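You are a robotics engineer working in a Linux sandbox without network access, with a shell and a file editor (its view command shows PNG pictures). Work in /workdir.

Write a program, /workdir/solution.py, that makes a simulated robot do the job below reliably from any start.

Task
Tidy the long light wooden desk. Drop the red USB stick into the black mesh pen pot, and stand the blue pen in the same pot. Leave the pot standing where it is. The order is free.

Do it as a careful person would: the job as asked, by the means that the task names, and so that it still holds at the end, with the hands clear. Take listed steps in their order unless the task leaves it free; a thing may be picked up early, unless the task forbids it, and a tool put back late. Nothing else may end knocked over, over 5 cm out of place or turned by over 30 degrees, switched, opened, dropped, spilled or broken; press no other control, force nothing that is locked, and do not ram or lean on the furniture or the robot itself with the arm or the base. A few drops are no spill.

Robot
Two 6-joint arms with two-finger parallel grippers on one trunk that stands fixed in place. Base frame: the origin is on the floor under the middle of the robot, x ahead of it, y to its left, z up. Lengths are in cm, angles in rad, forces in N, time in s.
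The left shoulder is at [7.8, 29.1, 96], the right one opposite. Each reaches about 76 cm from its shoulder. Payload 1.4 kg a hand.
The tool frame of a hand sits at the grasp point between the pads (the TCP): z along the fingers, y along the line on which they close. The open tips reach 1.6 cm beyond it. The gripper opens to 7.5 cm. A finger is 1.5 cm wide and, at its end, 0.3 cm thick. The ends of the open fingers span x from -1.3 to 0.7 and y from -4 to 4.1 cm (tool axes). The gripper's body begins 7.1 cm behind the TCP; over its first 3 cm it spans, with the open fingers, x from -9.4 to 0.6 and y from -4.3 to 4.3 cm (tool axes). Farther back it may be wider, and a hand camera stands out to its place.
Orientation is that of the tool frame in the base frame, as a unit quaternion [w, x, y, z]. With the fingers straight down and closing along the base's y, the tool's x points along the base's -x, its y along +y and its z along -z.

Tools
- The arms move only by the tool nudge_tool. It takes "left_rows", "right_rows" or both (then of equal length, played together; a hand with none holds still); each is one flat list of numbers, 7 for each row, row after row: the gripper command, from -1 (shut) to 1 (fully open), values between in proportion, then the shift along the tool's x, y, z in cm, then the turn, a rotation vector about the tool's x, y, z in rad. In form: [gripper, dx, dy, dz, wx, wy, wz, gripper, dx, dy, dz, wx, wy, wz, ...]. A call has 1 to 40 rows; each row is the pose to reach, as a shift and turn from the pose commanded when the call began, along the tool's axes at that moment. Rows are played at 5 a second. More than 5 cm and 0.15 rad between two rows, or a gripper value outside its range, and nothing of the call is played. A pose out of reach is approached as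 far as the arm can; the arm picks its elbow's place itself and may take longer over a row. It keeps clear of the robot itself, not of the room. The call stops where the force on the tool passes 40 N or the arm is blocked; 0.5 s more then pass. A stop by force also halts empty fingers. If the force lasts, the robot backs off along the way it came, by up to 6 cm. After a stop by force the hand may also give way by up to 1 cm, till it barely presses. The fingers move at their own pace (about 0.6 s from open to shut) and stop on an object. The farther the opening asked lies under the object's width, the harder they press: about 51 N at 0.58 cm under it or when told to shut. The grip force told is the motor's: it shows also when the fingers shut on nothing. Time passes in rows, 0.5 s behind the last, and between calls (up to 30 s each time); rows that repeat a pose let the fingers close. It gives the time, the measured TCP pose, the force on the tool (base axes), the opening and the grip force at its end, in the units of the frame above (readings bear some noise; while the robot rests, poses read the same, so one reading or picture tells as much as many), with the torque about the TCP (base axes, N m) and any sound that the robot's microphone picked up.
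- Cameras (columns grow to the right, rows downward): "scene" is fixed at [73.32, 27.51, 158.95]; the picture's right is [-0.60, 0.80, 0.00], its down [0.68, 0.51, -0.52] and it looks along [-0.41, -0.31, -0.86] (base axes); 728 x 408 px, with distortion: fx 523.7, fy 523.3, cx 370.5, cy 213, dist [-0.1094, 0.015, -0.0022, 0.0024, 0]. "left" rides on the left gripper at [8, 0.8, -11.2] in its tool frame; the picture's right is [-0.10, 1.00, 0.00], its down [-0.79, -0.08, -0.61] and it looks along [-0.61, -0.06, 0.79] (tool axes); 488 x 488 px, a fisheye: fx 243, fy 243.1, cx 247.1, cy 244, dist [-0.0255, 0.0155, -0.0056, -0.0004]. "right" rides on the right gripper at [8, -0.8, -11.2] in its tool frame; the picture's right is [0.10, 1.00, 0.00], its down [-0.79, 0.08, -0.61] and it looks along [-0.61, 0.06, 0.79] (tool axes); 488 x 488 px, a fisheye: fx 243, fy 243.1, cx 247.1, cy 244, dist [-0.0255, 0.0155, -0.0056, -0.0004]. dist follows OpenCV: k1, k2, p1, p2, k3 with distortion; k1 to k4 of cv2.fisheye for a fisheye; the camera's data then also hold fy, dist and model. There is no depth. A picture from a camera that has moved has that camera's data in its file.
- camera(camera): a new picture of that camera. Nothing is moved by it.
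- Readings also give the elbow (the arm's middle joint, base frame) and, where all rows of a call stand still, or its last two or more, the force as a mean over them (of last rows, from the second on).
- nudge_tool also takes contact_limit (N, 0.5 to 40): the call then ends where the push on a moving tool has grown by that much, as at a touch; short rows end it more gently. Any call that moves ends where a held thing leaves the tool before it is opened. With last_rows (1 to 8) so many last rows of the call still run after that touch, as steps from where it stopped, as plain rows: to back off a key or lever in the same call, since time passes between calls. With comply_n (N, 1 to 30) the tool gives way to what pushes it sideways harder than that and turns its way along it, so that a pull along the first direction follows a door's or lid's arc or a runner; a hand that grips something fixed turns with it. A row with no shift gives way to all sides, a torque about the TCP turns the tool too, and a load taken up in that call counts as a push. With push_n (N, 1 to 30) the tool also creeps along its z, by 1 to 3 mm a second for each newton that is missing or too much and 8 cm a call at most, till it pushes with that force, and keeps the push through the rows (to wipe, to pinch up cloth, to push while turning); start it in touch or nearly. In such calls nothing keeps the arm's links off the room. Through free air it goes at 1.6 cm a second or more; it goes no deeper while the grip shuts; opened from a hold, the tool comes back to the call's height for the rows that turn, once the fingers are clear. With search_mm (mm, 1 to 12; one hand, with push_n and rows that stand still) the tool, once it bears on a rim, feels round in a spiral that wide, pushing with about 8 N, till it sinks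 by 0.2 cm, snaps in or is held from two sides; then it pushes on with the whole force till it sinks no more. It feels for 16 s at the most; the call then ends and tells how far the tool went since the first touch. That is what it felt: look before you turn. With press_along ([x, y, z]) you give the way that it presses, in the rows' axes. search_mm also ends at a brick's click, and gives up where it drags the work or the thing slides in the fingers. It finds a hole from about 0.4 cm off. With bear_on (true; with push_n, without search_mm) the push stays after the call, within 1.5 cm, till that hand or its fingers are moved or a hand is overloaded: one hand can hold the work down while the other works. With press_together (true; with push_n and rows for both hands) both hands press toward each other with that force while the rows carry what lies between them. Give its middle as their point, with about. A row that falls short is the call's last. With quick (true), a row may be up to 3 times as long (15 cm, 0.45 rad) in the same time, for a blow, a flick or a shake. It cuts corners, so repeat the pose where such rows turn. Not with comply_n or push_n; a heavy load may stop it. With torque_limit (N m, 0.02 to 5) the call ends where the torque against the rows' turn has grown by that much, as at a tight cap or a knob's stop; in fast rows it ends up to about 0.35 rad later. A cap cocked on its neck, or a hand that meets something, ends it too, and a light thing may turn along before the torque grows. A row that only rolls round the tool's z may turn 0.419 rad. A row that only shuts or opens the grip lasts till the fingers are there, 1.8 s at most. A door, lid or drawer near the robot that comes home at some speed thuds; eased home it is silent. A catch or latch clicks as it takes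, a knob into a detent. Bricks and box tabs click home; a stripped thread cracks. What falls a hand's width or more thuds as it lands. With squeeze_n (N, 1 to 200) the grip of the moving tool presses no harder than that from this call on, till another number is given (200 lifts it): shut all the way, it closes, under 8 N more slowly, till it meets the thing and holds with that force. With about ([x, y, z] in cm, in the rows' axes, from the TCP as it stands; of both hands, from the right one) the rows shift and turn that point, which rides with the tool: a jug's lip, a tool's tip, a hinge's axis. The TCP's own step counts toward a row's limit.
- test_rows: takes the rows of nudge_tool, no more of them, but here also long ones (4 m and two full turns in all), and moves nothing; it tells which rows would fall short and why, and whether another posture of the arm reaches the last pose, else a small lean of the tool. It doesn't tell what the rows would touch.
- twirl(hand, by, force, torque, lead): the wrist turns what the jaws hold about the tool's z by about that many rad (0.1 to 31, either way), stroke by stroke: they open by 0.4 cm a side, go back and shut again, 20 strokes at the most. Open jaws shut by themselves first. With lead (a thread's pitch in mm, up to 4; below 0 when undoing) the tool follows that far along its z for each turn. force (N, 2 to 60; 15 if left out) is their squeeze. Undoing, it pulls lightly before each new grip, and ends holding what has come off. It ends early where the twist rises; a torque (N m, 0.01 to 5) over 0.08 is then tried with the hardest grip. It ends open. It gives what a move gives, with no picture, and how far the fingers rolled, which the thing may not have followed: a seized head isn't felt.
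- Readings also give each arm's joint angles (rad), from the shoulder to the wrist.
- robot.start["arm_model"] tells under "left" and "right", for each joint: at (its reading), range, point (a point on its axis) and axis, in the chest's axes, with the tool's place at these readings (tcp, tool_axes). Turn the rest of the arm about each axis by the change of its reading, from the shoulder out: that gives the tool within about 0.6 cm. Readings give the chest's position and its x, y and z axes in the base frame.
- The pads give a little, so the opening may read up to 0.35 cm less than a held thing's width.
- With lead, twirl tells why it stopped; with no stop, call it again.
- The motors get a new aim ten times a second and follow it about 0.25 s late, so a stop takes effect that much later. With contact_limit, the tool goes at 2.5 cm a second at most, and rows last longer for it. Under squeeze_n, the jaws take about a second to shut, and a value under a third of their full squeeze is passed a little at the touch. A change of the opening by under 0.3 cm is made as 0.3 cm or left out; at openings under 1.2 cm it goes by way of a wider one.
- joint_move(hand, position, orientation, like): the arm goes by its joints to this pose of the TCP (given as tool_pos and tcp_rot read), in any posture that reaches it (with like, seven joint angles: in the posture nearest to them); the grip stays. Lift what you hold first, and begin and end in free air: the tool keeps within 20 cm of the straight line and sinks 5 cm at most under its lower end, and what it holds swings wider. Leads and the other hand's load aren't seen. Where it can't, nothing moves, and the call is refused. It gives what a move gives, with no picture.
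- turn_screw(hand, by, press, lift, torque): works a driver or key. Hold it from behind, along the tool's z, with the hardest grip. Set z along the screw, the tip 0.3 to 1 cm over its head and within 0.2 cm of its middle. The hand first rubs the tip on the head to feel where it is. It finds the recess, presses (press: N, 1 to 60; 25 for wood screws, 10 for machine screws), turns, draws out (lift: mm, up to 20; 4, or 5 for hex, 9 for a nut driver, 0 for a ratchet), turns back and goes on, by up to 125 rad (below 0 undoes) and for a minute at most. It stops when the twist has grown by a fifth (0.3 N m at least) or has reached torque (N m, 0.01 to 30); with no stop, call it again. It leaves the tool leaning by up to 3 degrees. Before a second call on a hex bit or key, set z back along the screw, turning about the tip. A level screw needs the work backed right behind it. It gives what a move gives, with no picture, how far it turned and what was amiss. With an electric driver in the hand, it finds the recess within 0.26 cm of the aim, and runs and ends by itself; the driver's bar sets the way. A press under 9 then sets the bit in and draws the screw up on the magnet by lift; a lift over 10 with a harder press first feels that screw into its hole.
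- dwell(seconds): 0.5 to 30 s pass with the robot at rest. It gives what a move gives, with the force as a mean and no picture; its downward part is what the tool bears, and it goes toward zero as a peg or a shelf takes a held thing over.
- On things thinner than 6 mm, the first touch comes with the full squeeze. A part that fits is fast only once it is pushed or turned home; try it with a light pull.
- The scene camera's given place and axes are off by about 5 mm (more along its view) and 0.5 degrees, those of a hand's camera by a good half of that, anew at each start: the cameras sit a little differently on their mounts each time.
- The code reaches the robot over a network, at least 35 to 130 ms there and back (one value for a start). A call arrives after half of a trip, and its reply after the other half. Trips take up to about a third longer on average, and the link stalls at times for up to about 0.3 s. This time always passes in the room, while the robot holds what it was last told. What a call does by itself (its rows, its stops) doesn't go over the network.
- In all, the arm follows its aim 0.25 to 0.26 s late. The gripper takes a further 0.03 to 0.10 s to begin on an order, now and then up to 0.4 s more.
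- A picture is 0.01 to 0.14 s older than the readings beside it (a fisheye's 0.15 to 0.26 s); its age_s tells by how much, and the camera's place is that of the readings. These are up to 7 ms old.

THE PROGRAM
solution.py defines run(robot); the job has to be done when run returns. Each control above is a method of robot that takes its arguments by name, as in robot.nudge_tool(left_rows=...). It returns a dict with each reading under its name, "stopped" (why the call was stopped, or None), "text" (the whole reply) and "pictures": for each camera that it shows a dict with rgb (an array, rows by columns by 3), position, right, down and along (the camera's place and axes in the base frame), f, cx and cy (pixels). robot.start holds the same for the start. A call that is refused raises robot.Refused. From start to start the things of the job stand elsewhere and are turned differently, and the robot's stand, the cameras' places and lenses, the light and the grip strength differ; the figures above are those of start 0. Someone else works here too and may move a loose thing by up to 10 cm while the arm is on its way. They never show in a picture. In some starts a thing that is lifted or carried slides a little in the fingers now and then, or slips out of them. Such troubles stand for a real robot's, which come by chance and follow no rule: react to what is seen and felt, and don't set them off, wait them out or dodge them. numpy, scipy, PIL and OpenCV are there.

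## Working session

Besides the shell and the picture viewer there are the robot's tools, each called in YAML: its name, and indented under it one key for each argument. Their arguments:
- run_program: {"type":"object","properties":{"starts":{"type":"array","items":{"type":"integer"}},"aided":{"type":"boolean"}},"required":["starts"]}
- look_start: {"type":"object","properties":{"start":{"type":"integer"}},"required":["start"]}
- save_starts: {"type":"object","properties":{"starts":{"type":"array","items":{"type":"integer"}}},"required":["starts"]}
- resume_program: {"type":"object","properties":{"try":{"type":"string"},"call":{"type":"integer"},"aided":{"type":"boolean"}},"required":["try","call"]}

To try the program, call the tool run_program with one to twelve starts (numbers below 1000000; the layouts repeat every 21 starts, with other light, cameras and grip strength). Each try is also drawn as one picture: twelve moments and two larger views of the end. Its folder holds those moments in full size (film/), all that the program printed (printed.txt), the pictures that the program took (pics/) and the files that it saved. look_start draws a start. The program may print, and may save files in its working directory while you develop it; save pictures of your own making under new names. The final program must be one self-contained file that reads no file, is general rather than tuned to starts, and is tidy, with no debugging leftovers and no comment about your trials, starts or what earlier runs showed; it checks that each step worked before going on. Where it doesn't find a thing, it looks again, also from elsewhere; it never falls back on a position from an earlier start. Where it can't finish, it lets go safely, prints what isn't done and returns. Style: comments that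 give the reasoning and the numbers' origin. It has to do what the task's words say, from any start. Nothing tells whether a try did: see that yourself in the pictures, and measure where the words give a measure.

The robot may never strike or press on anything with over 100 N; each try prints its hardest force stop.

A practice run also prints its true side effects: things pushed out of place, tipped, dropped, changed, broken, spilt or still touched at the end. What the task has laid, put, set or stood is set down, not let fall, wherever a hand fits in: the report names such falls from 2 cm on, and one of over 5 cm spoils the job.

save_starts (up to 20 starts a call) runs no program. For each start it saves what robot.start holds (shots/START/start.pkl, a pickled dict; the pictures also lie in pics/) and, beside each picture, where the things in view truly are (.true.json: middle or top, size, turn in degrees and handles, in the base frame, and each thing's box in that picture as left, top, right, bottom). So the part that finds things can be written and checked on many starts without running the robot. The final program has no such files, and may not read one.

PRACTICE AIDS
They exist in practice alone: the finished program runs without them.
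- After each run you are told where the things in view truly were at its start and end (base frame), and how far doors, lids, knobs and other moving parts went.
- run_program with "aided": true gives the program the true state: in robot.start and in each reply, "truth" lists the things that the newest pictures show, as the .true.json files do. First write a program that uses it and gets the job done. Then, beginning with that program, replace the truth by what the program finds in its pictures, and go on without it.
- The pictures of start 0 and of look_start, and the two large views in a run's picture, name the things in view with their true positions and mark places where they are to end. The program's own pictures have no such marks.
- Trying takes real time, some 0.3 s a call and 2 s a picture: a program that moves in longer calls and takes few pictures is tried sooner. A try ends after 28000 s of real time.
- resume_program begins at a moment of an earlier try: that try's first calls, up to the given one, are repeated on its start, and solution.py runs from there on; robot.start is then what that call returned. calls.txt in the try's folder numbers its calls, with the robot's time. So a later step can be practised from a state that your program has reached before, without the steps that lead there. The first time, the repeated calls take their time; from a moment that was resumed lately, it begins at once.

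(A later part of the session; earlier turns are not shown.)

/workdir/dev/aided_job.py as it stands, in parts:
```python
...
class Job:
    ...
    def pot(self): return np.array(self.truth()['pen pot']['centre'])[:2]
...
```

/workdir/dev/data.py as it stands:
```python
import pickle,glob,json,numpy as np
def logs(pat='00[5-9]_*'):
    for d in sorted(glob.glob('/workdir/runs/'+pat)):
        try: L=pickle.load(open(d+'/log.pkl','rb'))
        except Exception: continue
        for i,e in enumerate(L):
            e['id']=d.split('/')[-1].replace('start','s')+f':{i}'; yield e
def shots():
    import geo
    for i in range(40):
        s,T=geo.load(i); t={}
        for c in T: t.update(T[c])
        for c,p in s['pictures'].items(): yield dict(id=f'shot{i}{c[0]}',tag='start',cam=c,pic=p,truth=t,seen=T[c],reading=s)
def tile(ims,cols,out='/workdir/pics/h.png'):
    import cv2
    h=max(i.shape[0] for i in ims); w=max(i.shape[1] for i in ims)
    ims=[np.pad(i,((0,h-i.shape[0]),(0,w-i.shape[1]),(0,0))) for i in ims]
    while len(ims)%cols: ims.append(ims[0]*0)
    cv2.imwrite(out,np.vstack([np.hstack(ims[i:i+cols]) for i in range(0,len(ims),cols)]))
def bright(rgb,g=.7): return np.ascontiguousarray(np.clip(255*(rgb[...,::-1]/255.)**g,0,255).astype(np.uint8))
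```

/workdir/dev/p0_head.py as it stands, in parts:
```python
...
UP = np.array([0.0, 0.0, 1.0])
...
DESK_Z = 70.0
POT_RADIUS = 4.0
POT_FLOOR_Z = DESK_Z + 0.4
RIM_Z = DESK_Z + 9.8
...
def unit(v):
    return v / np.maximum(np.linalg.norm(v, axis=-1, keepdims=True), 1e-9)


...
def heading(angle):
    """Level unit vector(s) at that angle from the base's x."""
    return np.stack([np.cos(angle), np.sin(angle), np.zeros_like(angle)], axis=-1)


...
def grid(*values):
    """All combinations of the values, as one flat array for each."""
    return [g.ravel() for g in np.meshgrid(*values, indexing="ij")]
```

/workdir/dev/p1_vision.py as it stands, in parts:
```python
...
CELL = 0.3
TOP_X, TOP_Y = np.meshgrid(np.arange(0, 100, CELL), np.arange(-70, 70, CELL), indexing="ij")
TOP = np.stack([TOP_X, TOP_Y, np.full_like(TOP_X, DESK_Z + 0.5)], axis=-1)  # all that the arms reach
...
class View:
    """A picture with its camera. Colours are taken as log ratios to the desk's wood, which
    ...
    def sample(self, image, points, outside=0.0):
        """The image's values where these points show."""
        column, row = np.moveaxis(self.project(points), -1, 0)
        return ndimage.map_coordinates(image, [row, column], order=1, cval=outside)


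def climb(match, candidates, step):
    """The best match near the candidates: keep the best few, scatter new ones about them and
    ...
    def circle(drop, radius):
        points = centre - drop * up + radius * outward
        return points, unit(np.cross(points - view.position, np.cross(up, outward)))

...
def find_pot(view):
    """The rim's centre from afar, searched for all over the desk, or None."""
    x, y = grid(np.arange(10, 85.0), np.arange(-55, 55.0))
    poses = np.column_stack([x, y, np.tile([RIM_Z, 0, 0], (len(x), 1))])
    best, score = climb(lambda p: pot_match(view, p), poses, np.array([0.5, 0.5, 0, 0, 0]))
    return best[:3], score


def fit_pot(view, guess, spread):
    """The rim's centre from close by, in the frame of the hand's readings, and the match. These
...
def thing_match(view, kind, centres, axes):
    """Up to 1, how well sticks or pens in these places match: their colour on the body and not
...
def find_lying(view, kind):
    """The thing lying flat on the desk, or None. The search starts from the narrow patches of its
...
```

View /workdir/pics/h.png

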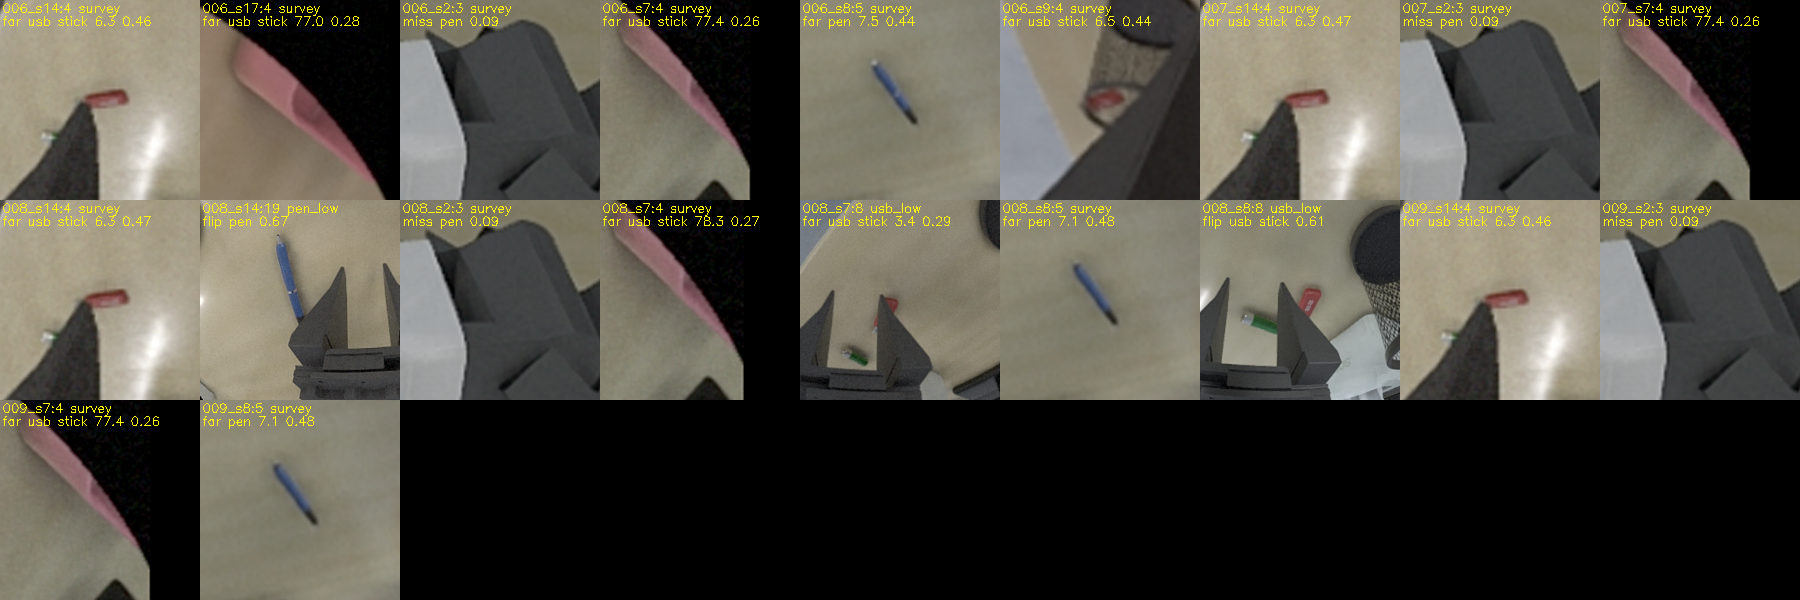

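```bash
cd /workdir/dev; cat >> p1_vision.py <<'E'


def seen_in_pot(view, kind, rim):
    """Whether the thing shows inside the pot that has this rim: the stick as red on the floor,
    the pen as standing on the floor (or on the stick) and leaning on the rim."""
    if kind is USB:
        x, y = grid(*[np.arange(-3.6, 3.7, 0.2)] * 2)
        floor = rim + np.column_stack([x, y, np.full(len(x), DESK_Z + 1.1 - RIM_Z)])
        red = view.sample(view.colour[USB], floor[np.hypot(x, y) < POT_RADIUS - 0.3])
        return red.sum() * 0.2 ** 2

    def match(stands):
        foot_angle, top_angle, height, sense = stands.T
        foot = rim + 3.2 * heading(foot_angle) + (POT_FLOOR_Z - RIM_Z + np.clip(height, 0, 2))[:, None] * UP
        rising = unit(rim + 3.2 * heading(top_angle) - foot)
        return thing_match(view, PEN, foot + rising * PEN.length / 2, sense[:, None] * rising)

    angles = np.radians(np.arange(0, 360, 10))
    stands = np.column_stack(grid(angles, angles, [0.2, 1.2], [1, -1]))
    return climb(match, stands, np.array([0.1, 0.1, 0.3, 0]))[1]
E
cat p0_head.py p1_vision.py p2_arm.py p3_plan.py > vis.py
cat > t_in.py <<'E'
import data,numpy as np,sys
from vis import *
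for e in data.logs('00[56]*'):
    if not(e['tag'].endswith('after') or e['tag'].endswith('rest') or (e['tag']=='survey')): continue
    if e['tag']=='survey' and e['id'][5:7] not in('s1',): continue
    v=View(e['pic']); T=np.array(e['truth']['pen pot']['centre']); T[2]=RIM_Z
    if e['cam']=='scene': rim,s=find_pot(v)
    else: p,s=fit_pot(v,T,2.5); rim=p[:3]
    tin=[int(np.hypot(*(np.array(e['truth'][n]['centre'])-T)[:2])<4) for n in('usb stick','pen')]
    L=[find_lying(v,k) for k in (USB,PEN)]
    print(f"{e['id']:11s}{e['cam'][0]} {e['tag']:9s} pot {s:.1f} d {np.linalg.norm(rim-T):4.1f} true {tin} usb {seen_in_pot(v,USB,rim):.1f} pen {seen_in_pot(v,PEN,rim):.2f} lying",' '.join(f"{sc:.2f}@{np.hypot(*(l.centre-rim)[:2]) if l else 0:.0f}" for l,sc in L))
E
time python3 t_in.py > /tmp/in.txt; grep after /tmp/in.txt; grep "s usb_rest\|s pen_rest" /tmp/in.txt | cut -c1-100
```

```text
005_s0:18  l usb_after pot 2.7 d  0.8 true [1, 0] usb 7.0 pen 0.13 lying 0.64@2 0.24@31
005_s0:33  l pen_after pot 1.7 d  0.8 true [1, 1] usb 2.2 pen 0.75 lying 0.37@1 0.52@5
005_s1:18  r usb_after pot 2.6 d  0.9 true [1, 0] usb 7.1 pen 0.17 lying 0.72@2 0.77@19
005_s1:33  r pen_after pot 2.4 d  1.4 true [1, 1] usb 3.5 pen 0.67 lying 0.53@1 0.58@4
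005_s13:18 r usb_after pot 2.6 d  1.2 true [1, 0] usb 4.7 pen 0.17 lying 0.60@2 0.78@13
005_s13:33 l pen_after pot 2.5 d  0.9 true [1, 1] usb 5.0 pen 0.49 lying 0.55@1 0.74@8
005_s5:18  r usb_after pot 2.6 d  0.3 true [1, 0] usb 5.6 pen 0.18 lying 0.57@1 0.72@27
005_s5:40  r pen_after pot 2.4 d  0.3 true [1, 1] usb 8.5 pen 0.67 lying 0.66@1 0.69@11
006_s10:16 r usb_after pot 2.4 d  2.5 true [1, 0] usb 12.7 pen 0.17 lying 0.62@4 0.00@0
006_s10:29 r pen_after pot 2.0 d  2.7 true [1, 1] usb 13.1 pen 0.63 lying 0.62@5 0.60@4
006_s14:16 l usb_after pot 2.6 d  2.4 true [1, 0] usb 7.2 pen 0.14 lying 0.59@1 0.25@59
006_s14:35 l pen_after pot 2.4 d  2.8 true [1, 1] usb 5.4 pen 0.73 lying 0.43@4 0.62@5
006_s16:16 r usb_after pot 2.6 d  1.0 true [1, 0] usb 7.1 pen 0.17 lying 0.56@1 0.65@18
006_s17:16 r usb_after pot 2.6 d  1.5 true [1, 0] usb 7.7 pen 0.13 lying 0.57@4 0.71@16
006_s17:29 l pen_after pot 2.4 d  3.1 true [1, 1] usb 6.2 pen 0.46 lying 0.50@7 0.42@21
006_s18:16 r usb_after pot 2.7 d  1.5 true [1, 0] usb 8.5 pen 0.11 lying 0.50@3 0.57@16
006_s18:29 l pen_after pot 2.5 d  2.1 true [1, 1] usb 6.3 pen 0.81 lying 0.66@5 0.56@2
006_s2:16  r usb_after pot 2.6 d  0.3 true [1, 0] usb 6.8 pen 0.17 lying 0.48@2 0.68@20
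006_s2:35  l pen_after pot 2.5 d  2.5 true [1, 1] usb 5.8 pen 0.56 lying 0.61@4 0.46@21
006_s3:16  r usb_after pot 2.6 d  0.5 true [1, 0] usb 7.2 pen 0.17 lying 0.68@1 0.69@21
006_s4:23  l pen_after pot 2.1 d  1.5 true [0, 1] usb 0.0 pen 0.81 lying 0.70@23 0.63@2
006_s6:23  r usb_after pot 2.6 d  1.2 true [1, 0] usb 8.3 pen 0.12 lying 0.50@3 0.66@18
006_s6:36  l pen_after pot 2.1 d  1.4 true [1, 1] usb 10.1 pen 0.63 lying 0.63@2 0.51@10
006_s7:16  r usb_after pot 2.6 d  0.5 true [1, 0] usb 6.6 pen 0.17 lying 0.48@2 0.71@14
006_s7:35  l pen_after pot 2.5 d  0.3 true [1, 1] usb 5.5 pen 0.73 lying 0.51@1 0.55@2
006_s8:23  r usb_after pot 2.5 d  1.5 true [1, 0] usb 9.5 pen 0.14 lying 0.72@1 0.56@36
006_s8:42  l pen_after pot 2.4 d  0.5 true [1, 1] usb 5.6 pen 0.64 lying 0.66@2 0.59@13
006_s9:16  r usb_after pot 2.5 d  1.3 true [1, 0] usb 6.7 pen 0.12 lying 0.60@3 0.51@23
006_s9:29  l pen_after pot 2.1 d  0.9 true [1, 1] usb 5.4 pen 0.83 lying 0.57@3 0.54@2
005_s0:20  s usb_rest  pot 2.3 d  0.8 true [1, 0] usb 5.4 pen 0.16 lying 0.41@2 0.69@19
005_s0:35  s pen_rest  pot 2.2 d  0.8 true [1, 1] usb 5.4 pen 0.54 lying 0.43@2 0.41@2
005_s1:20  s usb_rest  pot 2.5 d  0.6 true [1, 0] usb 10.8 pen 0.14 lying 0.80@1 0.65@20
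005_s1:35  s pen_rest  pot 2.2 d  1.0 true [1, 1] usb 10.4 pen 0.42 lying 0.77@1 0.47@6
005_s13:20 s usb_rest  pot 2.5 d  0.7 true [1, 0] usb 3.0 pen 0.17 lying 0.40@2 0.42@12
005_s13:35 s pen_rest  pot 2.5 d  0.7 true [1, 1] usb 3.1 pen 0.17 lying 0.46@2 0.14@40
005_s5:20  s usb_rest  pot 2.5 d  0.3 true [1, 0] usb 7.5 pen 0.18 lying 0.56@2 0.57@27
005_s5:27  s pen_rest  pot 2.5 d  0.3 true [1, 0] usb 7.4 pen 0.18 lying 0.57@2 0.69@23
005_s5:42  s pen_rest  pot 2.5 d  0.2 true [1, 1] usb 7.3 pen 0.58 lying 0.53@2 0.52@4
006_s10:18 s usb_rest  pot 2.5 d  0.6 true [1, 0] usb 6.2 pen 0.17 lying 0.63@2 0.65@20
006_s10:31 s pen_rest  pot 2.4 d  0.6 true [1, 1] usb 5.1 pen 0.47 lying 0.60@2 0.47@4
006_s14:18 s usb_rest  pot 2.4 d  0.3 true [1, 0] usb 7.9 pen 0.13 lying 0.77@1 0.46@20
006_s14:24 s pen_rest  pot 2.4 d  0.3 true [1, 0] usb 7.7 pen 0.13 lying 0.78@1 0.54@21
006_s14:37 s pen_rest  pot 2.4 d  0.2 true [1, 1] usb 7.7 pen 0.45 lying 0.75@1 0.30@4
006_s16:18 s usb_rest  pot 2.4 d  1.0 true [1, 0] usb 5.1 pen 0.16 lying 0.57@1 0.72@17
006_s16:24 s pen_rest  pot 2.4 d  1.0 true [1, 0] usb 5.1 pen 0.16 lying 0.57@1 0.74@18
006_s16:29 s pen_rest  pot 2.4 d  1.0 true [1, 0] usb 5.1 pen 0.16 lying 0.57@1 0.53@41
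006_s17:18 s usb_rest  pot 2.3 d  1.7 true [1, 0] usb 7.4 pen 0.16 lying 0.65@2 0.66@15
006_s17:31 s pen_rest  pot 2.2 d  1.7 true [1, 1] usb 7.0 pen 0.25 lying 0.63@2 0.21@1
006_s18:18 s usb_rest  pot 2.6 d  1.5 true [1, 0] usb 9.6 pen 0.13 lying 0.72@2 0.50@15
006_s18:31 s pen_rest  pot 2.5 d  1.4 true [1, 1] usb 9.5 pen 0.58 lying 0.71@2 0.52@6
006_s2:18  s usb_rest  pot 1.1 d 42.3 true [1, 0] usb 0.0 pen 0.04 lying -0.02@78 0.27@79
006_s2:24  s pen_rest  pot 1.1 d 42.1 true [1, 0] usb 0.0 pen 0.06 lying -0.01@78 0.25@79
006_s2:37  s pen_rest  pot 1.1 d 42.2 true [1, 1] usb 0.0 pen 0.05 lying -0.02@78 0.00@0
006_s3:18  s usb_rest  pot 2.1 d  0.9 true [1, 0] usb 8.4 pen 0.16 lying 0.72@2 0.67@21
006_s3:29  s pen_rest  pot 2.2 d  0.6 true [1, 0] usb 8.9 pen 0.13 lying 0.70@1 0.20@33
006_s4:12  s usb_rest  pot 2.4 d  1.0 true [0, 0] usb 0.0 pen 0.16 lying 0.66@19 0.38@21
006_s4:25  s pen_rest  pot 2.3 d  1.1 true [0, 1] usb 0.0 pen 0.40 lying 0.67@19 0.24@1
006_s6:12  s usb_rest  pot 2.4 d  0.7 true [0, 0] usb 0.0 pen 0.16 lying 0.69@12 0.69@18
006_s6:25  s usb_rest  pot 2.4 d  0.7 true [1, 0] usb 6.3 pen 0.16 lying 0.61@2 0.69@18
006_s6:38  s pen_rest  pot 2.3 d  0.7 true [1, 1] usb 5.3 pen 0.40 lying 0.55@2 0.47@1
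006_s7:18  s usb_rest  pot 1.8 d  0.8 true [1, 0] usb 5.5 pen 0.17 lying 0.47@2 0.70@13
006_s7:24  s pen_rest  pot 2.6 d  0.8 true [1, 0] usb 5.5 pen 0.16 lying 0.49@2 0.74@14
006_s7:37  s pen_rest  pot 2.4 d  0.7 true [1, 1] usb 3.0 pen 0.60 lying 0.39@2 0.56@2
006_s8:12  s usb_rest  pot 2.5 d  0.4 true [0, 0] usb 0.0 pen 0.12 lying 0.66@8 0.52@31
006_s8:25  s usb_rest  pot 2.5 d  0.5 true [1, 0] usb 9.4 pen 0.13 lying 0.70@2 0.51@31
006_s8:31  s pen_rest  pot 2.5 d  0.4 true [1, 0] usb 9.3 pen 0.13 lying 0.70@2 0.55@30
006_s8:44  s pen_rest  pot 2.4 d  0.4 true [1, 1] usb 9.7 pen 0.39 lying 0.69@1 0.25@52
006_s9:18  s usb_rest  pot 2.5 d  1.7 true [1, 0] usb 11.4 pen 0.13 lying 0.71@2 0.44@20
006_s9:31  s pen_rest  pot 2.5 d  1.7 true [1, 1] usb 11.1 pen 0.32 lying 0.71@2 0.32@3
real	1m50.649s
user	1m45.678s
sys	0m4.806s
```

```bash
cd /workdir/dev; cat >> p1_vision.py <<'E'


class Desk:
    """Where the pictures have shown bare wood. Large gaps in it are the things that stand there."""

    def __init__(self, views, pot):
        wood = np.hypot(TOP_X - pot[0], TOP_Y - pot[1]) < POT_RADIUS + 2
        for view in views:
            near = np.linalg.norm(TOP - view.position, axis=-1) < (60 if view.fisheye else 200)
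            wood |= near & (view.sample(view.wood, TOP) > 0.5)
        labels = ndimage.label(ndimage.binary_opening(wood, iterations=3))[0]
        wood = labels == np.argmax(np.bincount(labels.ravel())[1:]) + 1
        top = cv2.fillConvexPoly(np.zeros(wood.shape, np.uint8), cv2.convexHull(cv2.findNonZero(np.uint8(wood))), 1) > 0
        inner = ndimage.distance_transform_edt(top & ~wood) * CELL > 2.5
        self.to_clutter = ndimage.distance_transform_edt(~inner) * CELL - 2.5
        self.to_gap = ndimage.distance_transform_edt(np.pad(wood, 1))[1:-1, 1:-1] * CELL
        self.wood, self.top = wood, top
E
cat p0_head.py p1_vision.py p2_arm.py p3_plan.py > vis.py
cat > t_desk.py <<'E'
import data,numpy as np,sys,cv2,itertools
from vis import *
ims=[]
for run,es in itertools.groupby(data.logs('00[56]*'),key=lambda e:e['id'].split(':')[0]):
    es=[e for e in es if e['tag'] in('start','survey')]; V=[View(e['pic']) for e in es]; t=es[-1]['truth']
    T=np.array(t['pen pot']['centre']); T[2]=RIM_Z
    out=''
    for e,v in zip(es,V):
        r,s=find_pot(v); out+=f" | {e['cam'][0]} {s:.1f} {np.linalg.norm(r-T):4.1f}"
    print(run,out)
    D=Desk(V,T); im=np.zeros(D.wood.shape+(3,),np.uint8); im[D.top]=70; im[D.wood]=(90,150,170); im[D.to_clutter<0]=(0,0,200)
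    for n,x in t.items():
        c=x.get('centre') or x.get('middle')
        if c: cv2.circle(im,(int((c[1]+70)/CELL),int(c[0]/CELL)),5,(255,255,0) if n in('pen','usb stick','pen pot') else (0,255,0),-1)
    im=np.ascontiguousarray(im[::-1,::-1]); cv2.putText(im,run,(3,14),0,.5,(0,255,255),1); ims.append(im)
data.tile(ims,4)
S=[]
for e in data.shots():
    if e['cam']=='scene':
        T=np.array(e['truth']['pen pot']['centre']); T[2]=RIM_Z; r,s=find_pot(View(e['pic'])); S.append((round(s,2),round(np.linalg.norm(r-T),1),e['id']))
print(sorted(S)[:6],max(s[1] for s in S))
E
time python3 t_desk.py
```

```text
005_s0  | s 2.3  0.8 | r 1.7  2.9 | l 2.2  2.9 | s 2.3  0.8 | l 2.0  4.1 | r 1.3  1.8
005_s1  | s 2.4  0.7 | r 2.2  2.8 | l 2.0  0.7 | s 2.4  0.7 | l 2.3  1.5 | r 2.3  2.7
005_s13  | s 2.5  0.7 | r 2.4  0.7 | l 2.2  1.1 | s 2.5  0.7 | l 2.0  3.1 | r 2.1  2.1
005_s5  | s 2.5  0.3 | r 2.4  0.3 | l 2.2  1.2 | s 2.5  0.3 | l 2.0  2.1 | r 2.4  0.7
006_s10  | s 2.5  0.6 | r 1.5  8.5 | l 1.9  3.5 | s 2.5  0.6 | l 1.6  3.1 | r 1.7  5.2
006_s14  | s 2.4  0.3 | r 2.4  1.8 | l 2.0  3.3 | s 2.4  0.3 | l 1.8  4.1 | r 2.4  1.4
006_s16  | s 2.3  1.0 | r 2.3  2.4 | l 2.5  0.8 | s 2.3  1.0 | l 2.4  0.4 | r 2.5  1.1
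006_s17  | s 2.3  1.7 | r 1.9  2.3 | l 1.7  2.9 | s 2.3  1.7 | l 2.0  1.6 | r 2.0  2.1
006_s18  | s 2.6  1.5 | r 2.1  1.7 | l 2.2  1.5 | s 2.6  1.5 | l 1.6  3.9 | r 2.2  2.3
006_s2  | s 2.4  0.3 | r 2.0  3.0 | l 1.5  2.8 | s 1.1 42.2 | l 1.9  2.5 | r 2.4  1.3
006_s3  | s 2.1  0.8 | r 2.3  0.5 | l 1.5  3.5 | s 2.1  0.8 | l 1.6  3.6 | r 2.4  0.1
006_s4  | s 2.4  1.1 | r 1.0 38.3 | l 2.1  2.1 | s 2.4  1.1 | l 2.0  2.2 | r 1.8  1.3
006_s6  | s 2.4  0.7 | r 1.7  1.3 | l 1.2  0.9 | s 2.4  0.7 | l 1.9  2.4 | r 2.2  1.5
006_s7  | s 2.6  0.8 | r 1.8  0.6 | l 2.3  1.0 | s 1.7  0.8 | l 2.2  1.5 | r 2.3  1.4
006_s8  | s 2.5  0.4 | r 1.7  4.1 | l 1.3 42.2 | s 2.5  0.4 | l 1.5  2.4 | r 1.8  4.4
006_s9  | s 2.5  1.7 | r 1.9  2.0 | l 1.1 43.3 | s 2.5  1.7 | l 1.0 34.3 | r 1.7  3.6
[(np.float32(1.77), np.float64(0.7), 'shot12s'), (np.float32(1.91), np.float64(1.2), 'shot22s'), (np.float32(1.99), np.float64(0.3), 'shot28s'), (np.float32(2.12), np.float64(0.8), 'shot3s'), (np.float32(2.26), np.float64(0.8), 'shot0s'), (np.float32(2.26), np.float64(1.7), 'shot17s')] 1.7
real	0m58.095s
user	0m54.539s
sys	0m3.508s
```

View /workdir/pics/h.png

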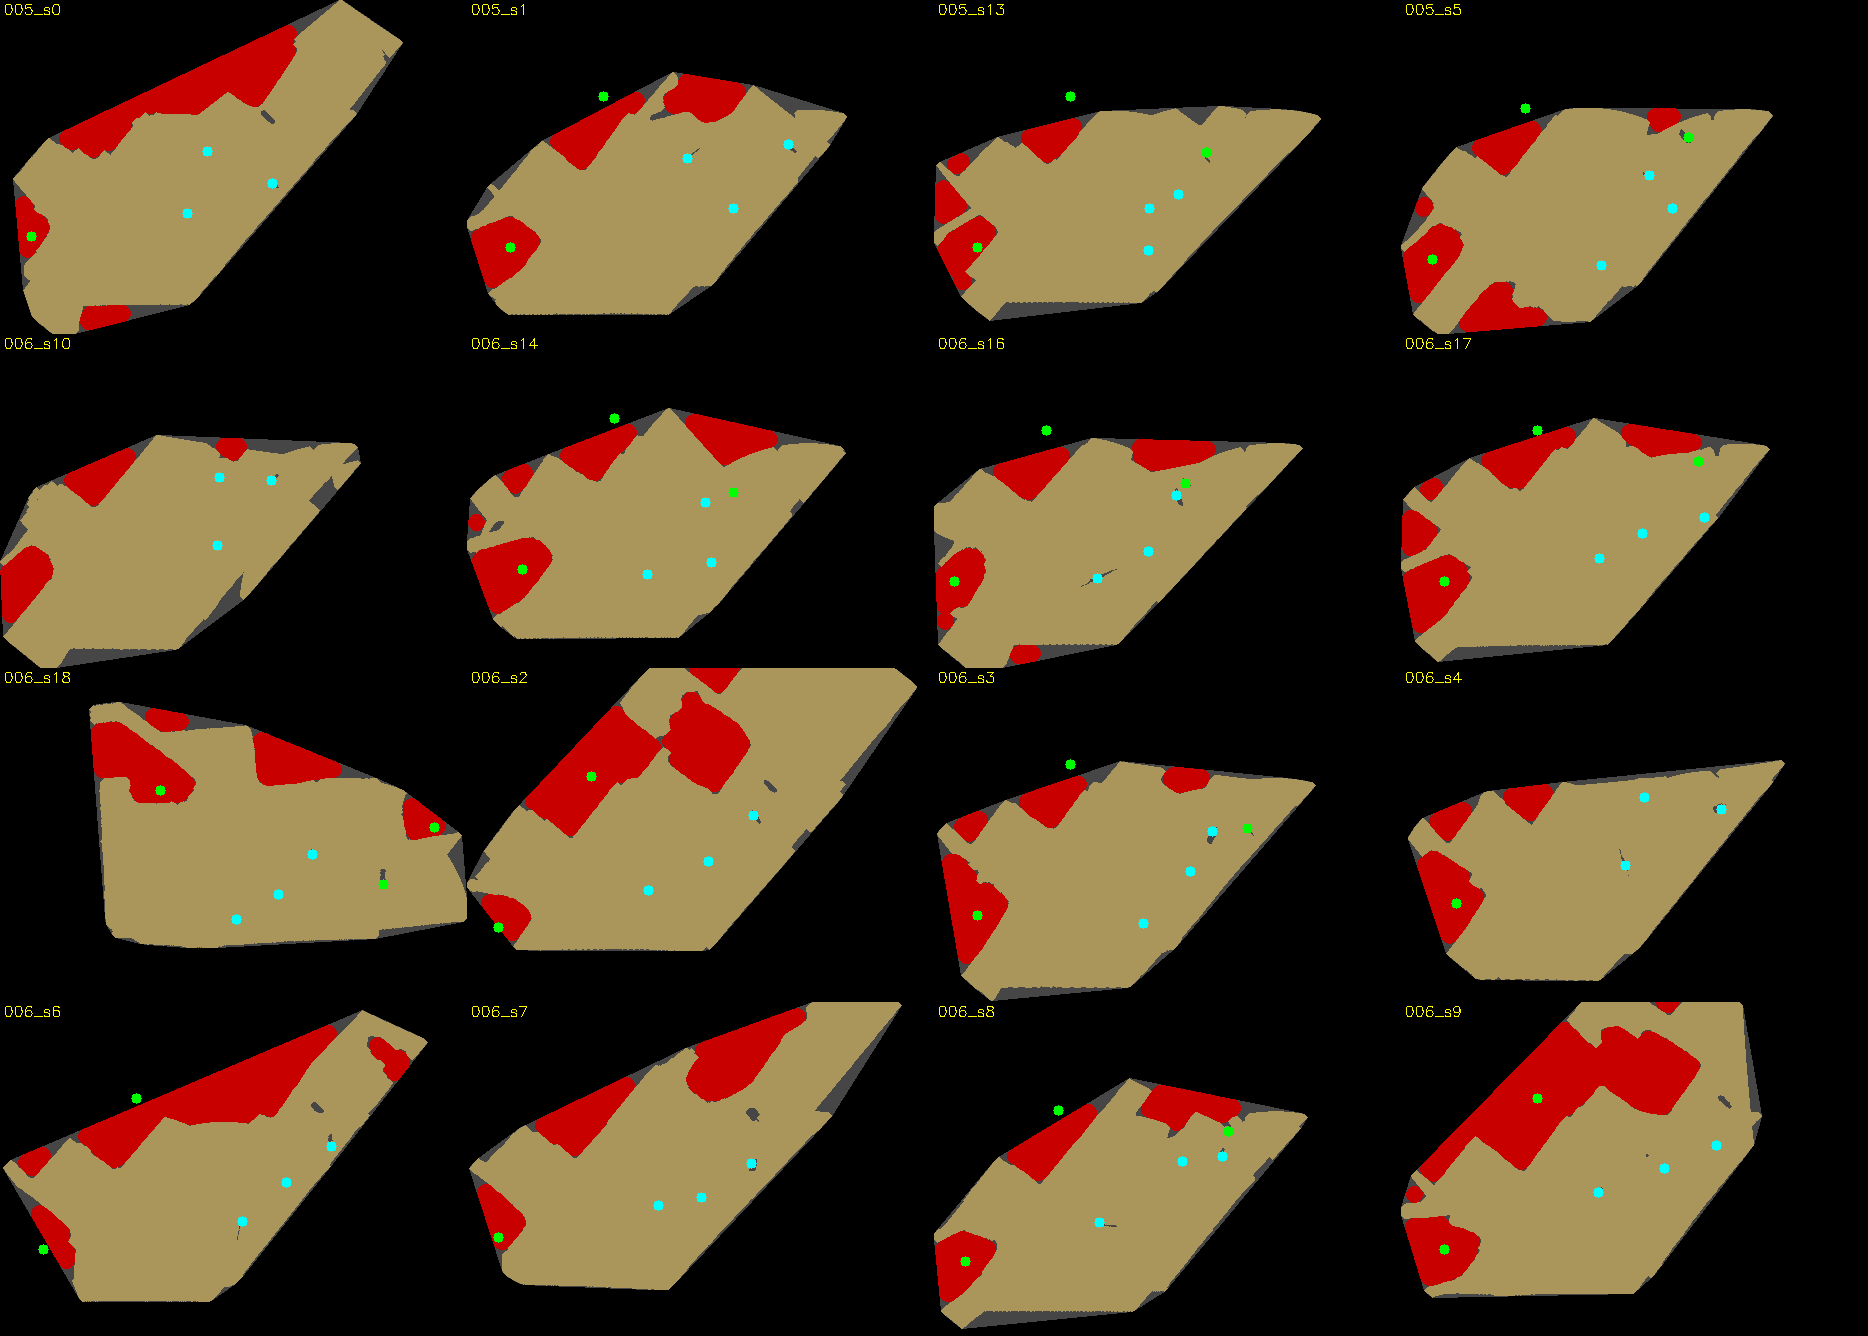

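```bash
cd /workdir/dev; wc -l *.py; cat p0_head.py; cat p1_vision.py
```

```text
    66 aided_job.py
    29 base.py
    20 data.py
    21 err.py
    34 geo.py
    30 harness.py
   388 lib.py
    81 p0_head.py
   234 p1_vision.py
   173 p2_arm.py
   135 p3_plan.py
   139 p4_move.py
    13 sheet.py
    21 t_desk.py
    14 t_hand.py
    11 t_in.py
    27 t_lying.py
    19 t_plan.py
    25 t_pot.py
    13 t_pot2.py
    26 t_pot3.py
    12 t_prof.py
    13 trace.py
    26 tri.py
   623 vis.py
  2193 total
"""Put the red USB stick into the mesh pen pot and stand the blue pen in it.

Both things are handled alike: find them in the pictures, plan a grip and a way into the pot
that the arm can reach with room to spare, steer the last centimetres by the hand's own camera,
and look afterwards whether it worked. The stick goes first, so that no pen juts out of the pot
while a hand works over it. Units: cm and rad, base frame, unless said otherwise.
"""
from dataclasses import dataclass

import cv2
import numpy as np
from scipy import ndimage, optimize
from scipy.spatial.transform import Rotation

UP = np.array([0.0, 0.0, 1.0])
HANDS = ("left", "right")

# Sizes of the furniture and the things. Where they stand is found anew in the pictures.
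DESK_Z = 70.0
POT_RADIUS = 4.0
POT_FLOOR_Z = DESK_Z + 0.4
RIM_Z = DESK_Z + 9.8


@dataclass(frozen=True)
class Kind:
    """A long thing that lies flat on the desk."""
    name: str
    length: float
    width: float
    marks: tuple  # from the middle: where its red or blue begins and ends, and its plug or grip ends


USB = Kind("USB stick", 5.8, 1.8, (-2.9, 1.6, 2.9))
PEN = Kind("pen", 14.2, 1.0, (-6.2, 2.0, 5.4))


@dataclass
class Lying:
    """Where such a thing lies; the axis points to the stick's plug or the pen's point."""
    centre: np.ndarray
    axis: np.ndarray


class Setback(Exception):
    """A step did not work; the job can go on from a fresh look."""


def unit(v):
    return v / np.maximum(np.linalg.norm(v, axis=-1, keepdims=True), 1e-9)


def dot(a, b):
    return np.sum(a * b, axis=-1)


def heading(angle):
    """Level unit vector(s) at that angle from the base's x."""
    return np.stack([np.cos(angle), np.sin(angle), np.zeros_like(angle)], axis=-1)


def turned(axis, angle):
    """Rotation matrix (or matrices) about the named coordinate axis."""
    angle = np.asarray(angle, float)
    return Rotation.from_euler(axis, angle.reshape(-1, 1)).as_matrix().reshape(*angle.shape, 3, 3)


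def tool_axes(azimuth, pitch, side=0.0):
    """Fingers down with the tool's x along the azimuth, then swung toward that x by pitch and
    about the azimuth's line by side. A positive pitch raises the camera and lowers the body."""
    return turned("z", azimuth) @ turned("x", np.pi + np.asarray(side)) @ turned("y", pitch)


def to_base(pos, axes, points):
    """Tool-frame points in the base frame, for one pose or many."""
    return pos[..., None, :] + points @ np.swapaxes(axes, -1, -2)


def grid(*values):
    """All combinations of the values, as one flat array for each."""
    return [g.ravel() for g in np.meshgrid(*values, indexing="ij")]


# ------------------------------------------------------------------ seeing

CELL = 0.3
TOP_X, TOP_Y = np.meshgrid(np.arange(0, 100, CELL), np.arange(-70, 70, CELL), indexing="ij")
TOP = np.stack([TOP_X, TOP_Y, np.full_like(TOP_X, DESK_Z + 0.5)], axis=-1)  # all that the arms reach
RING = heading(np.linspace(0, 2 * np.pi, 40, endpoint=False))


def ramp(value, low, high):
    return np.clip((value - low) / (high - low), 0, 1)


class View:
    """A picture with its camera. Colours are taken as log ratios to the desk's wood, which
    removes the camera's own brightness and colour cast."""

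    def __init__(self, picture):
        self.position = np.array(picture["position"], float)
        self.axes = np.column_stack([picture[name] for name in ("right", "down", "along")])
        self.focal = np.array([picture["f"], picture["fy"]])
        self.middle = np.array([picture["cx"], picture["cy"]])
        self.dist, self.fisheye = picture["dist"], picture["model"] == "fisheye"
        tone = np.log(cv2.GaussianBlur(np.float32(picture["rgb"]), (0, 0), 0.8) + 5)
        r, g, b = np.moveaxis(tone, -1, 0)
        yellowish = (abs(r - b - 0.3) < 0.2) & (abs(r - g - 0.06) < 0.12) & (g > np.log(50))
        wood = np.median(tone[yellowish], axis=0) if yellowish.any() else np.log([105, 100, 80])
        r, g, b = np.moveaxis(tone - wood, -1, 0)
        self.light = (r + g + b) / 3
        self.wood = np.float32((abs(r - b) < 0.16) & (abs(r - g) < 0.1) & (self.light > -0.7))
        # Red is about 0.9 redder than wood, blue 1.0 bluer. Both are dark in the other channels,
        # which tells them from the pink box and the bluish floor.
        self.colour = {USB: ramp(r - g, 0.25, 0.65) * ramp(-g, 0.1, 0.4),
                       PEN: ramp(b - r, 0.35, 0.8) * ramp(-r, 0.15, 0.5)}
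        # The pen's grip is black; the plug mirrors the room and is only known to differ from wood.
        nearby = cv2.GaussianBlur(self.light * self.wood, (0, 0), 12) / (
            cv2.GaussianBlur(self.wood, (0, 0), 12) + 1e-3)
        odd = np.maximum(ramp(abs(self.light - nearby), 0.15, 0.5), ramp(abs(b - r), 0.1, 0.3))
        self.tail = {USB: odd * (1 - self.colour[USB]),
                     PEN: ramp(-self.light, 0.3, 0.7) * (1 - self.colour[PEN])}

    def project(self, points):
        """Pixels (column, row) of these points; -1 for those outside the lens's field."""
        x, y, z = np.moveaxis((points - self.position) @ self.axes, -1, 0)
        off_axis = np.hypot(x, y) + 1e-9
        angle = np.arctan2(off_axis, z)
        k = self.dist
        if self.fisheye:
            gain = angle * np.polyval([k[3], k[2], k[1], k[0], 1], angle ** 2) / off_axis
            u, v = x * gain, y * gain
        else:
            x, y = x / np.maximum(z, 1), y / np.maximum(z, 1)
            square = x * x + y * y
            gain = np.polyval([k[4], k[1], k[0], 1], square)
            u = x * gain + 2 * k[2] * x * y + k[3] * (square + 2 * x * x)
            v = y * gain + 2 * k[3] * x * y + k[2] * (square + 2 * y * y)
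        pixels = np.stack([u, v], axis=-1) * self.focal + self.middle
        return np.where(angle[..., None] < (1.12 if self.fisheye else 0.8), pixels, -1.0)

    def sample(self, image, points, outside=0.0):
        """The image's values where these points show."""
        column, row = np.moveaxis(self.project(points), -1, 0)
        return ndimage.map_coordinates(image, [row, column], order=1, cval=outside)


def climb(match, candidates, step):
    """The best match near the candidates: keep the best few, scatter new ones about them and
    narrow the scatter. Returns its parameters and its score."""
    noise = np.random.default_rng(0)
    for narrowing in 0.75 ** np.arange(10):
        best = candidates[np.argsort(-match(candidates))[:25]]
        near = np.repeat(best, 16, axis=0)
        candidates = np.vstack([best, near + narrowing * step * noise.normal(size=near.shape)])
    scores = match(candidates)
    return candidates[np.argmax(scores)], scores.max()


def pot_match(view, poses):
    """How well pots in these poses (rim centre, tilt along x and y) match, from 0 to 3: the shares
    of the rim that show as a dark band, of the walls as an outline, and of the foot as a dark disc."""
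    centre = poses[:, None, :3]
    up = unit(np.column_stack([poses[:, 3:], np.ones(len(poses))]))[:, None]
    outward = RING - up * dot(RING, up)[..., None]

    def circle(drop, radius):
        points = centre - drop * up + radius * outward
        return points, unit(np.cross(points - view.position, np.cross(up, outward)))

    def light(points, across, *offsets):
        return [view.sample(view.light, points + d * across, np.nan) for d in offsets]

    def share(contrast, full):
        return np.nan_to_num(np.tanh(np.maximum(contrast, 0) / full)).mean(axis=1)

    inner, band, outer = light(*circle(0.35, POT_RADIUS - 0.1), -0.65, 0, 0.65)
    rim = share(np.minimum(inner, outer) - band, 0.4)

    sight = centre - view.position
    sight -= up * dot(sight, up)[..., None]
    sine = np.minimum(POT_RADIUS / np.linalg.norm(sight, axis=-1, keepdims=True), 1)
    sides = np.repeat([-1, 1], 12)[:, None] * np.cross(up, unit(sight))
    grazed = np.sqrt(1 - sine ** 2) * sides - sine * unit(sight)
    drops = np.tile(np.linspace(0.3, 8.5, 12), 2)[:, None]
    inner, outer = light(centre - drops * up + (POT_RADIUS - 0.1) * grazed, grazed, -0.2, 0.3)
    walls = share(outer - inner, 0.4)

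    edge, across = circle(RIM_Z - DESK_Z - 0.25, POT_RADIUS)
    inner, outer = light(edge, across, -0.4, 0.4)
    foot = share((outer - inner) * ramp(-inner, 0.4, 0.7), 0.45)
    on_desk = ramp(view.sample(view.wood, edge + 1.5 * across).mean(axis=1), 0, 0.15)
    return rim + walls + foot * on_desk


def find_pot(view):
    """The rim's centre from afar, searched for all over the desk, or None."""
    x, y = grid(np.arange(10, 85.0), np.arange(-55, 55.0))
    poses = np.column_stack([x, y, np.tile([RIM_Z, 0, 0], (len(x), 1))])
    best, score = climb(lambda p: pot_match(view, p), poses, np.array([0.5, 0.5, 0, 0, 0]))
    return best[:3], score


def fit_pot(view, guess, spread):
    """The rim's centre from close by, in the frame of the hand's readings, and the match. These
    are off by up to 3 cm and 7 degrees, so height and tilt are fitted too, held lightly to the guess."""
    scale = np.array([spread, spread, min(spread, 1.5), 0.06, 0.06])
    start = np.array([*guess, 0, 0])

    def match(poses):
        return pot_match(view, poses) - 0.01 * np.sum(((poses - start) / scale) ** 2, axis=1)

    poses = start + scale * np.random.default_rng(0).normal(size=(8000, 5))
    best, score = climb(match, poses, np.array([0.5, 0.5, 0.5, 0.04, 0.04]))
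    return best, score


def thing_match(view, kind, centres, axes):
    """Up to 1, how well sticks or pens in these places match: their colour on the body and not
    round it, then the plug or grip, which also tells which way they point."""
    def mean(image, begin, end, *offsets):
        along = np.linspace(begin, end, int(3 * (end - begin)) + 3)[:, None]
        points = centres[:, None] + along * axes[:, None]
        across = unit(np.cross(axes[:, None], points - view.position))
        return np.mean([view.sample(image, points + side * d * across).mean(axis=1)
                        for d in offsets for side in (-1, 1)], axis=0)

    begin, end, tail_end = kind.marks
    colour, tail, half = view.colour[kind], view.tail[kind], kind.width / 2
    body = (mean(colour, begin, end, 0.2 * half, 0.7 * half)
            - 0.7 * mean(colour, begin, end, half + 0.2, half + 0.8)
            - 0.35 * (mean(colour, begin - 1.5, begin, 0.2) + mean(colour, end, end + 1.5, 0.2)))
    ending = mean(tail, tail_end - 1.2, tail_end, 0.25) - mean(tail, tail_end, tail_end + 1.2, 0.3)
    return 0.8 * body + 0.2 * ending


def find_lying(view, kind):
    """The thing lying flat on the desk, or None. The search starts from the narrow patches of its
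    colour in the picture laid flat."""
    flat = view.sample(view.colour[kind], TOP)
    seeds = TOP[ndimage.white_tophat(flat, 11) > 0.4]
    if not len(seeds):
        return None, 0
    seeds = seeds[::len(seeds) // 150 + 1]
    index, angle = grid(np.arange(len(seeds)), np.radians(np.arange(0, 360, 10)))

    def placed(poses):
        axes = heading(poses[:, 3])
        return poses[:, :3] - axes * np.mean(kind.marks[:2]), axes

    best, score = climb(lambda poses: thing_match(view, kind, *placed(poses)),
                        np.column_stack([seeds[index], angle]), np.array([0.5, 0.5, 0, 0.1]))
    centres, axes = placed(best[None])
    return Lying(centres[0], axes[0]), score


def pen_in_hand(view, pose, held):
    """The held pen as the hand's camera shows it now, and the match. It may have slid along
    itself or swung about the pads; sideways only the camera's mounting leaves it some play."""
    pos, axes = pose
    pads = held.centre - held.lead * dot(held.centre, held.lead)

    def placed(change):
        slide, swing, side, skew = change.T
        lead = turned("z", skew) @ turned("y", swing) @ held.lead
        reach = dot(held.centre, held.lead) + slide
        return pads + reach[:, None] * lead + side[:, None] * [0, 1, 0], lead

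    def match(change):
        centre, lead = placed(change)
        return (thing_match(view, PEN, pos + centre @ axes.T, held.sense * lead @ axes.T)
                - 0.01 * np.log1p((change / usual) ** 2).sum(axis=1))

    usual, most = np.array([[0.7, 0.06, 0.3, 0.04], [2.5, 0.8, 0.5, 0.1]])
    changes = most * np.random.default_rng(0).uniform(-1, 1, size=(6000, 4))
    best, score = climb(match, changes, 0.15 * most)
    centre, lead = placed(best[None])
    return Held(PEN, centre[0], lead[0], held.sense), score, best


def seen_in_pot(view, kind, rim):
    """Whether the thing shows inside the pot that has this rim: the stick as red on the floor,
    the pen as standing on the floor (or on the stick) and leaning on the rim."""
    if kind is USB:
        x, y = grid(*[np.arange(-3.6, 3.7, 0.2)] * 2)
        floor = rim + np.column_stack([x, y, np.full(len(x), DESK_Z + 1.1 - RIM_Z)])
        red = view.sample(view.colour[USB], floor[np.hypot(x, y) < POT_RADIUS - 0.3])
        return red.sum() * 0.2 ** 2

    def match(stands):
        foot_angle, top_angle, height, sense = stands.T
        foot = rim + 3.2 * heading(foot_angle) + (POT_FLOOR_Z - RIM_Z + np.clip(height, 0, 2))[:, None] * UP
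        rising = unit(rim + 3.2 * heading(top_angle) - foot)
        return thing_match(view, PEN, foot + rising * PEN.length / 2, sense[:, None] * rising)

    angles = np.radians(np.arange(0, 360, 10))
    stands = np.column_stack(grid(angles, angles, [0.2, 1.2], [1, -1]))
    return climb(match, stands, np.array([0.1, 0.1, 0.3, 0]))[1]


class Desk:
    """Where the pictures have shown bare wood. Large gaps in it are the things that stand there."""

    def __init__(self, views, pot):
        wood = np.hypot(TOP_X - pot[0], TOP_Y - pot[1]) < POT_RADIUS + 2
        for view in views:
            near = np.linalg.norm(TOP - view.position, axis=-1) < (60 if view.fisheye else 200)
            wood |= near & (view.sample(view.wood, TOP) > 0.5)
        labels = ndimage.label(ndimage.binary_opening(wood, iterations=3))[0]
        wood = labels == np.argmax(np.bincount(labels.ravel())[1:]) + 1
        top = cv2.fillConvexPoly(np.zeros(wood.shape, np.uint8), cv2.convexHull(cv2.findNonZero(np.uint8(wood))), 1) > 0
        inner = ndimage.distance_transform_edt(top & ~wood) * CELL > 2.5
        self.to_clutter = ndimage.distance_transform_edt(~inner) * CELL - 2.5
        self.to_gap = ndimage.distance_transform_edt(np.pad(wood, 1))[1:-1, 1:-1] * CELL
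        self.wood, self.top = wood, top
```

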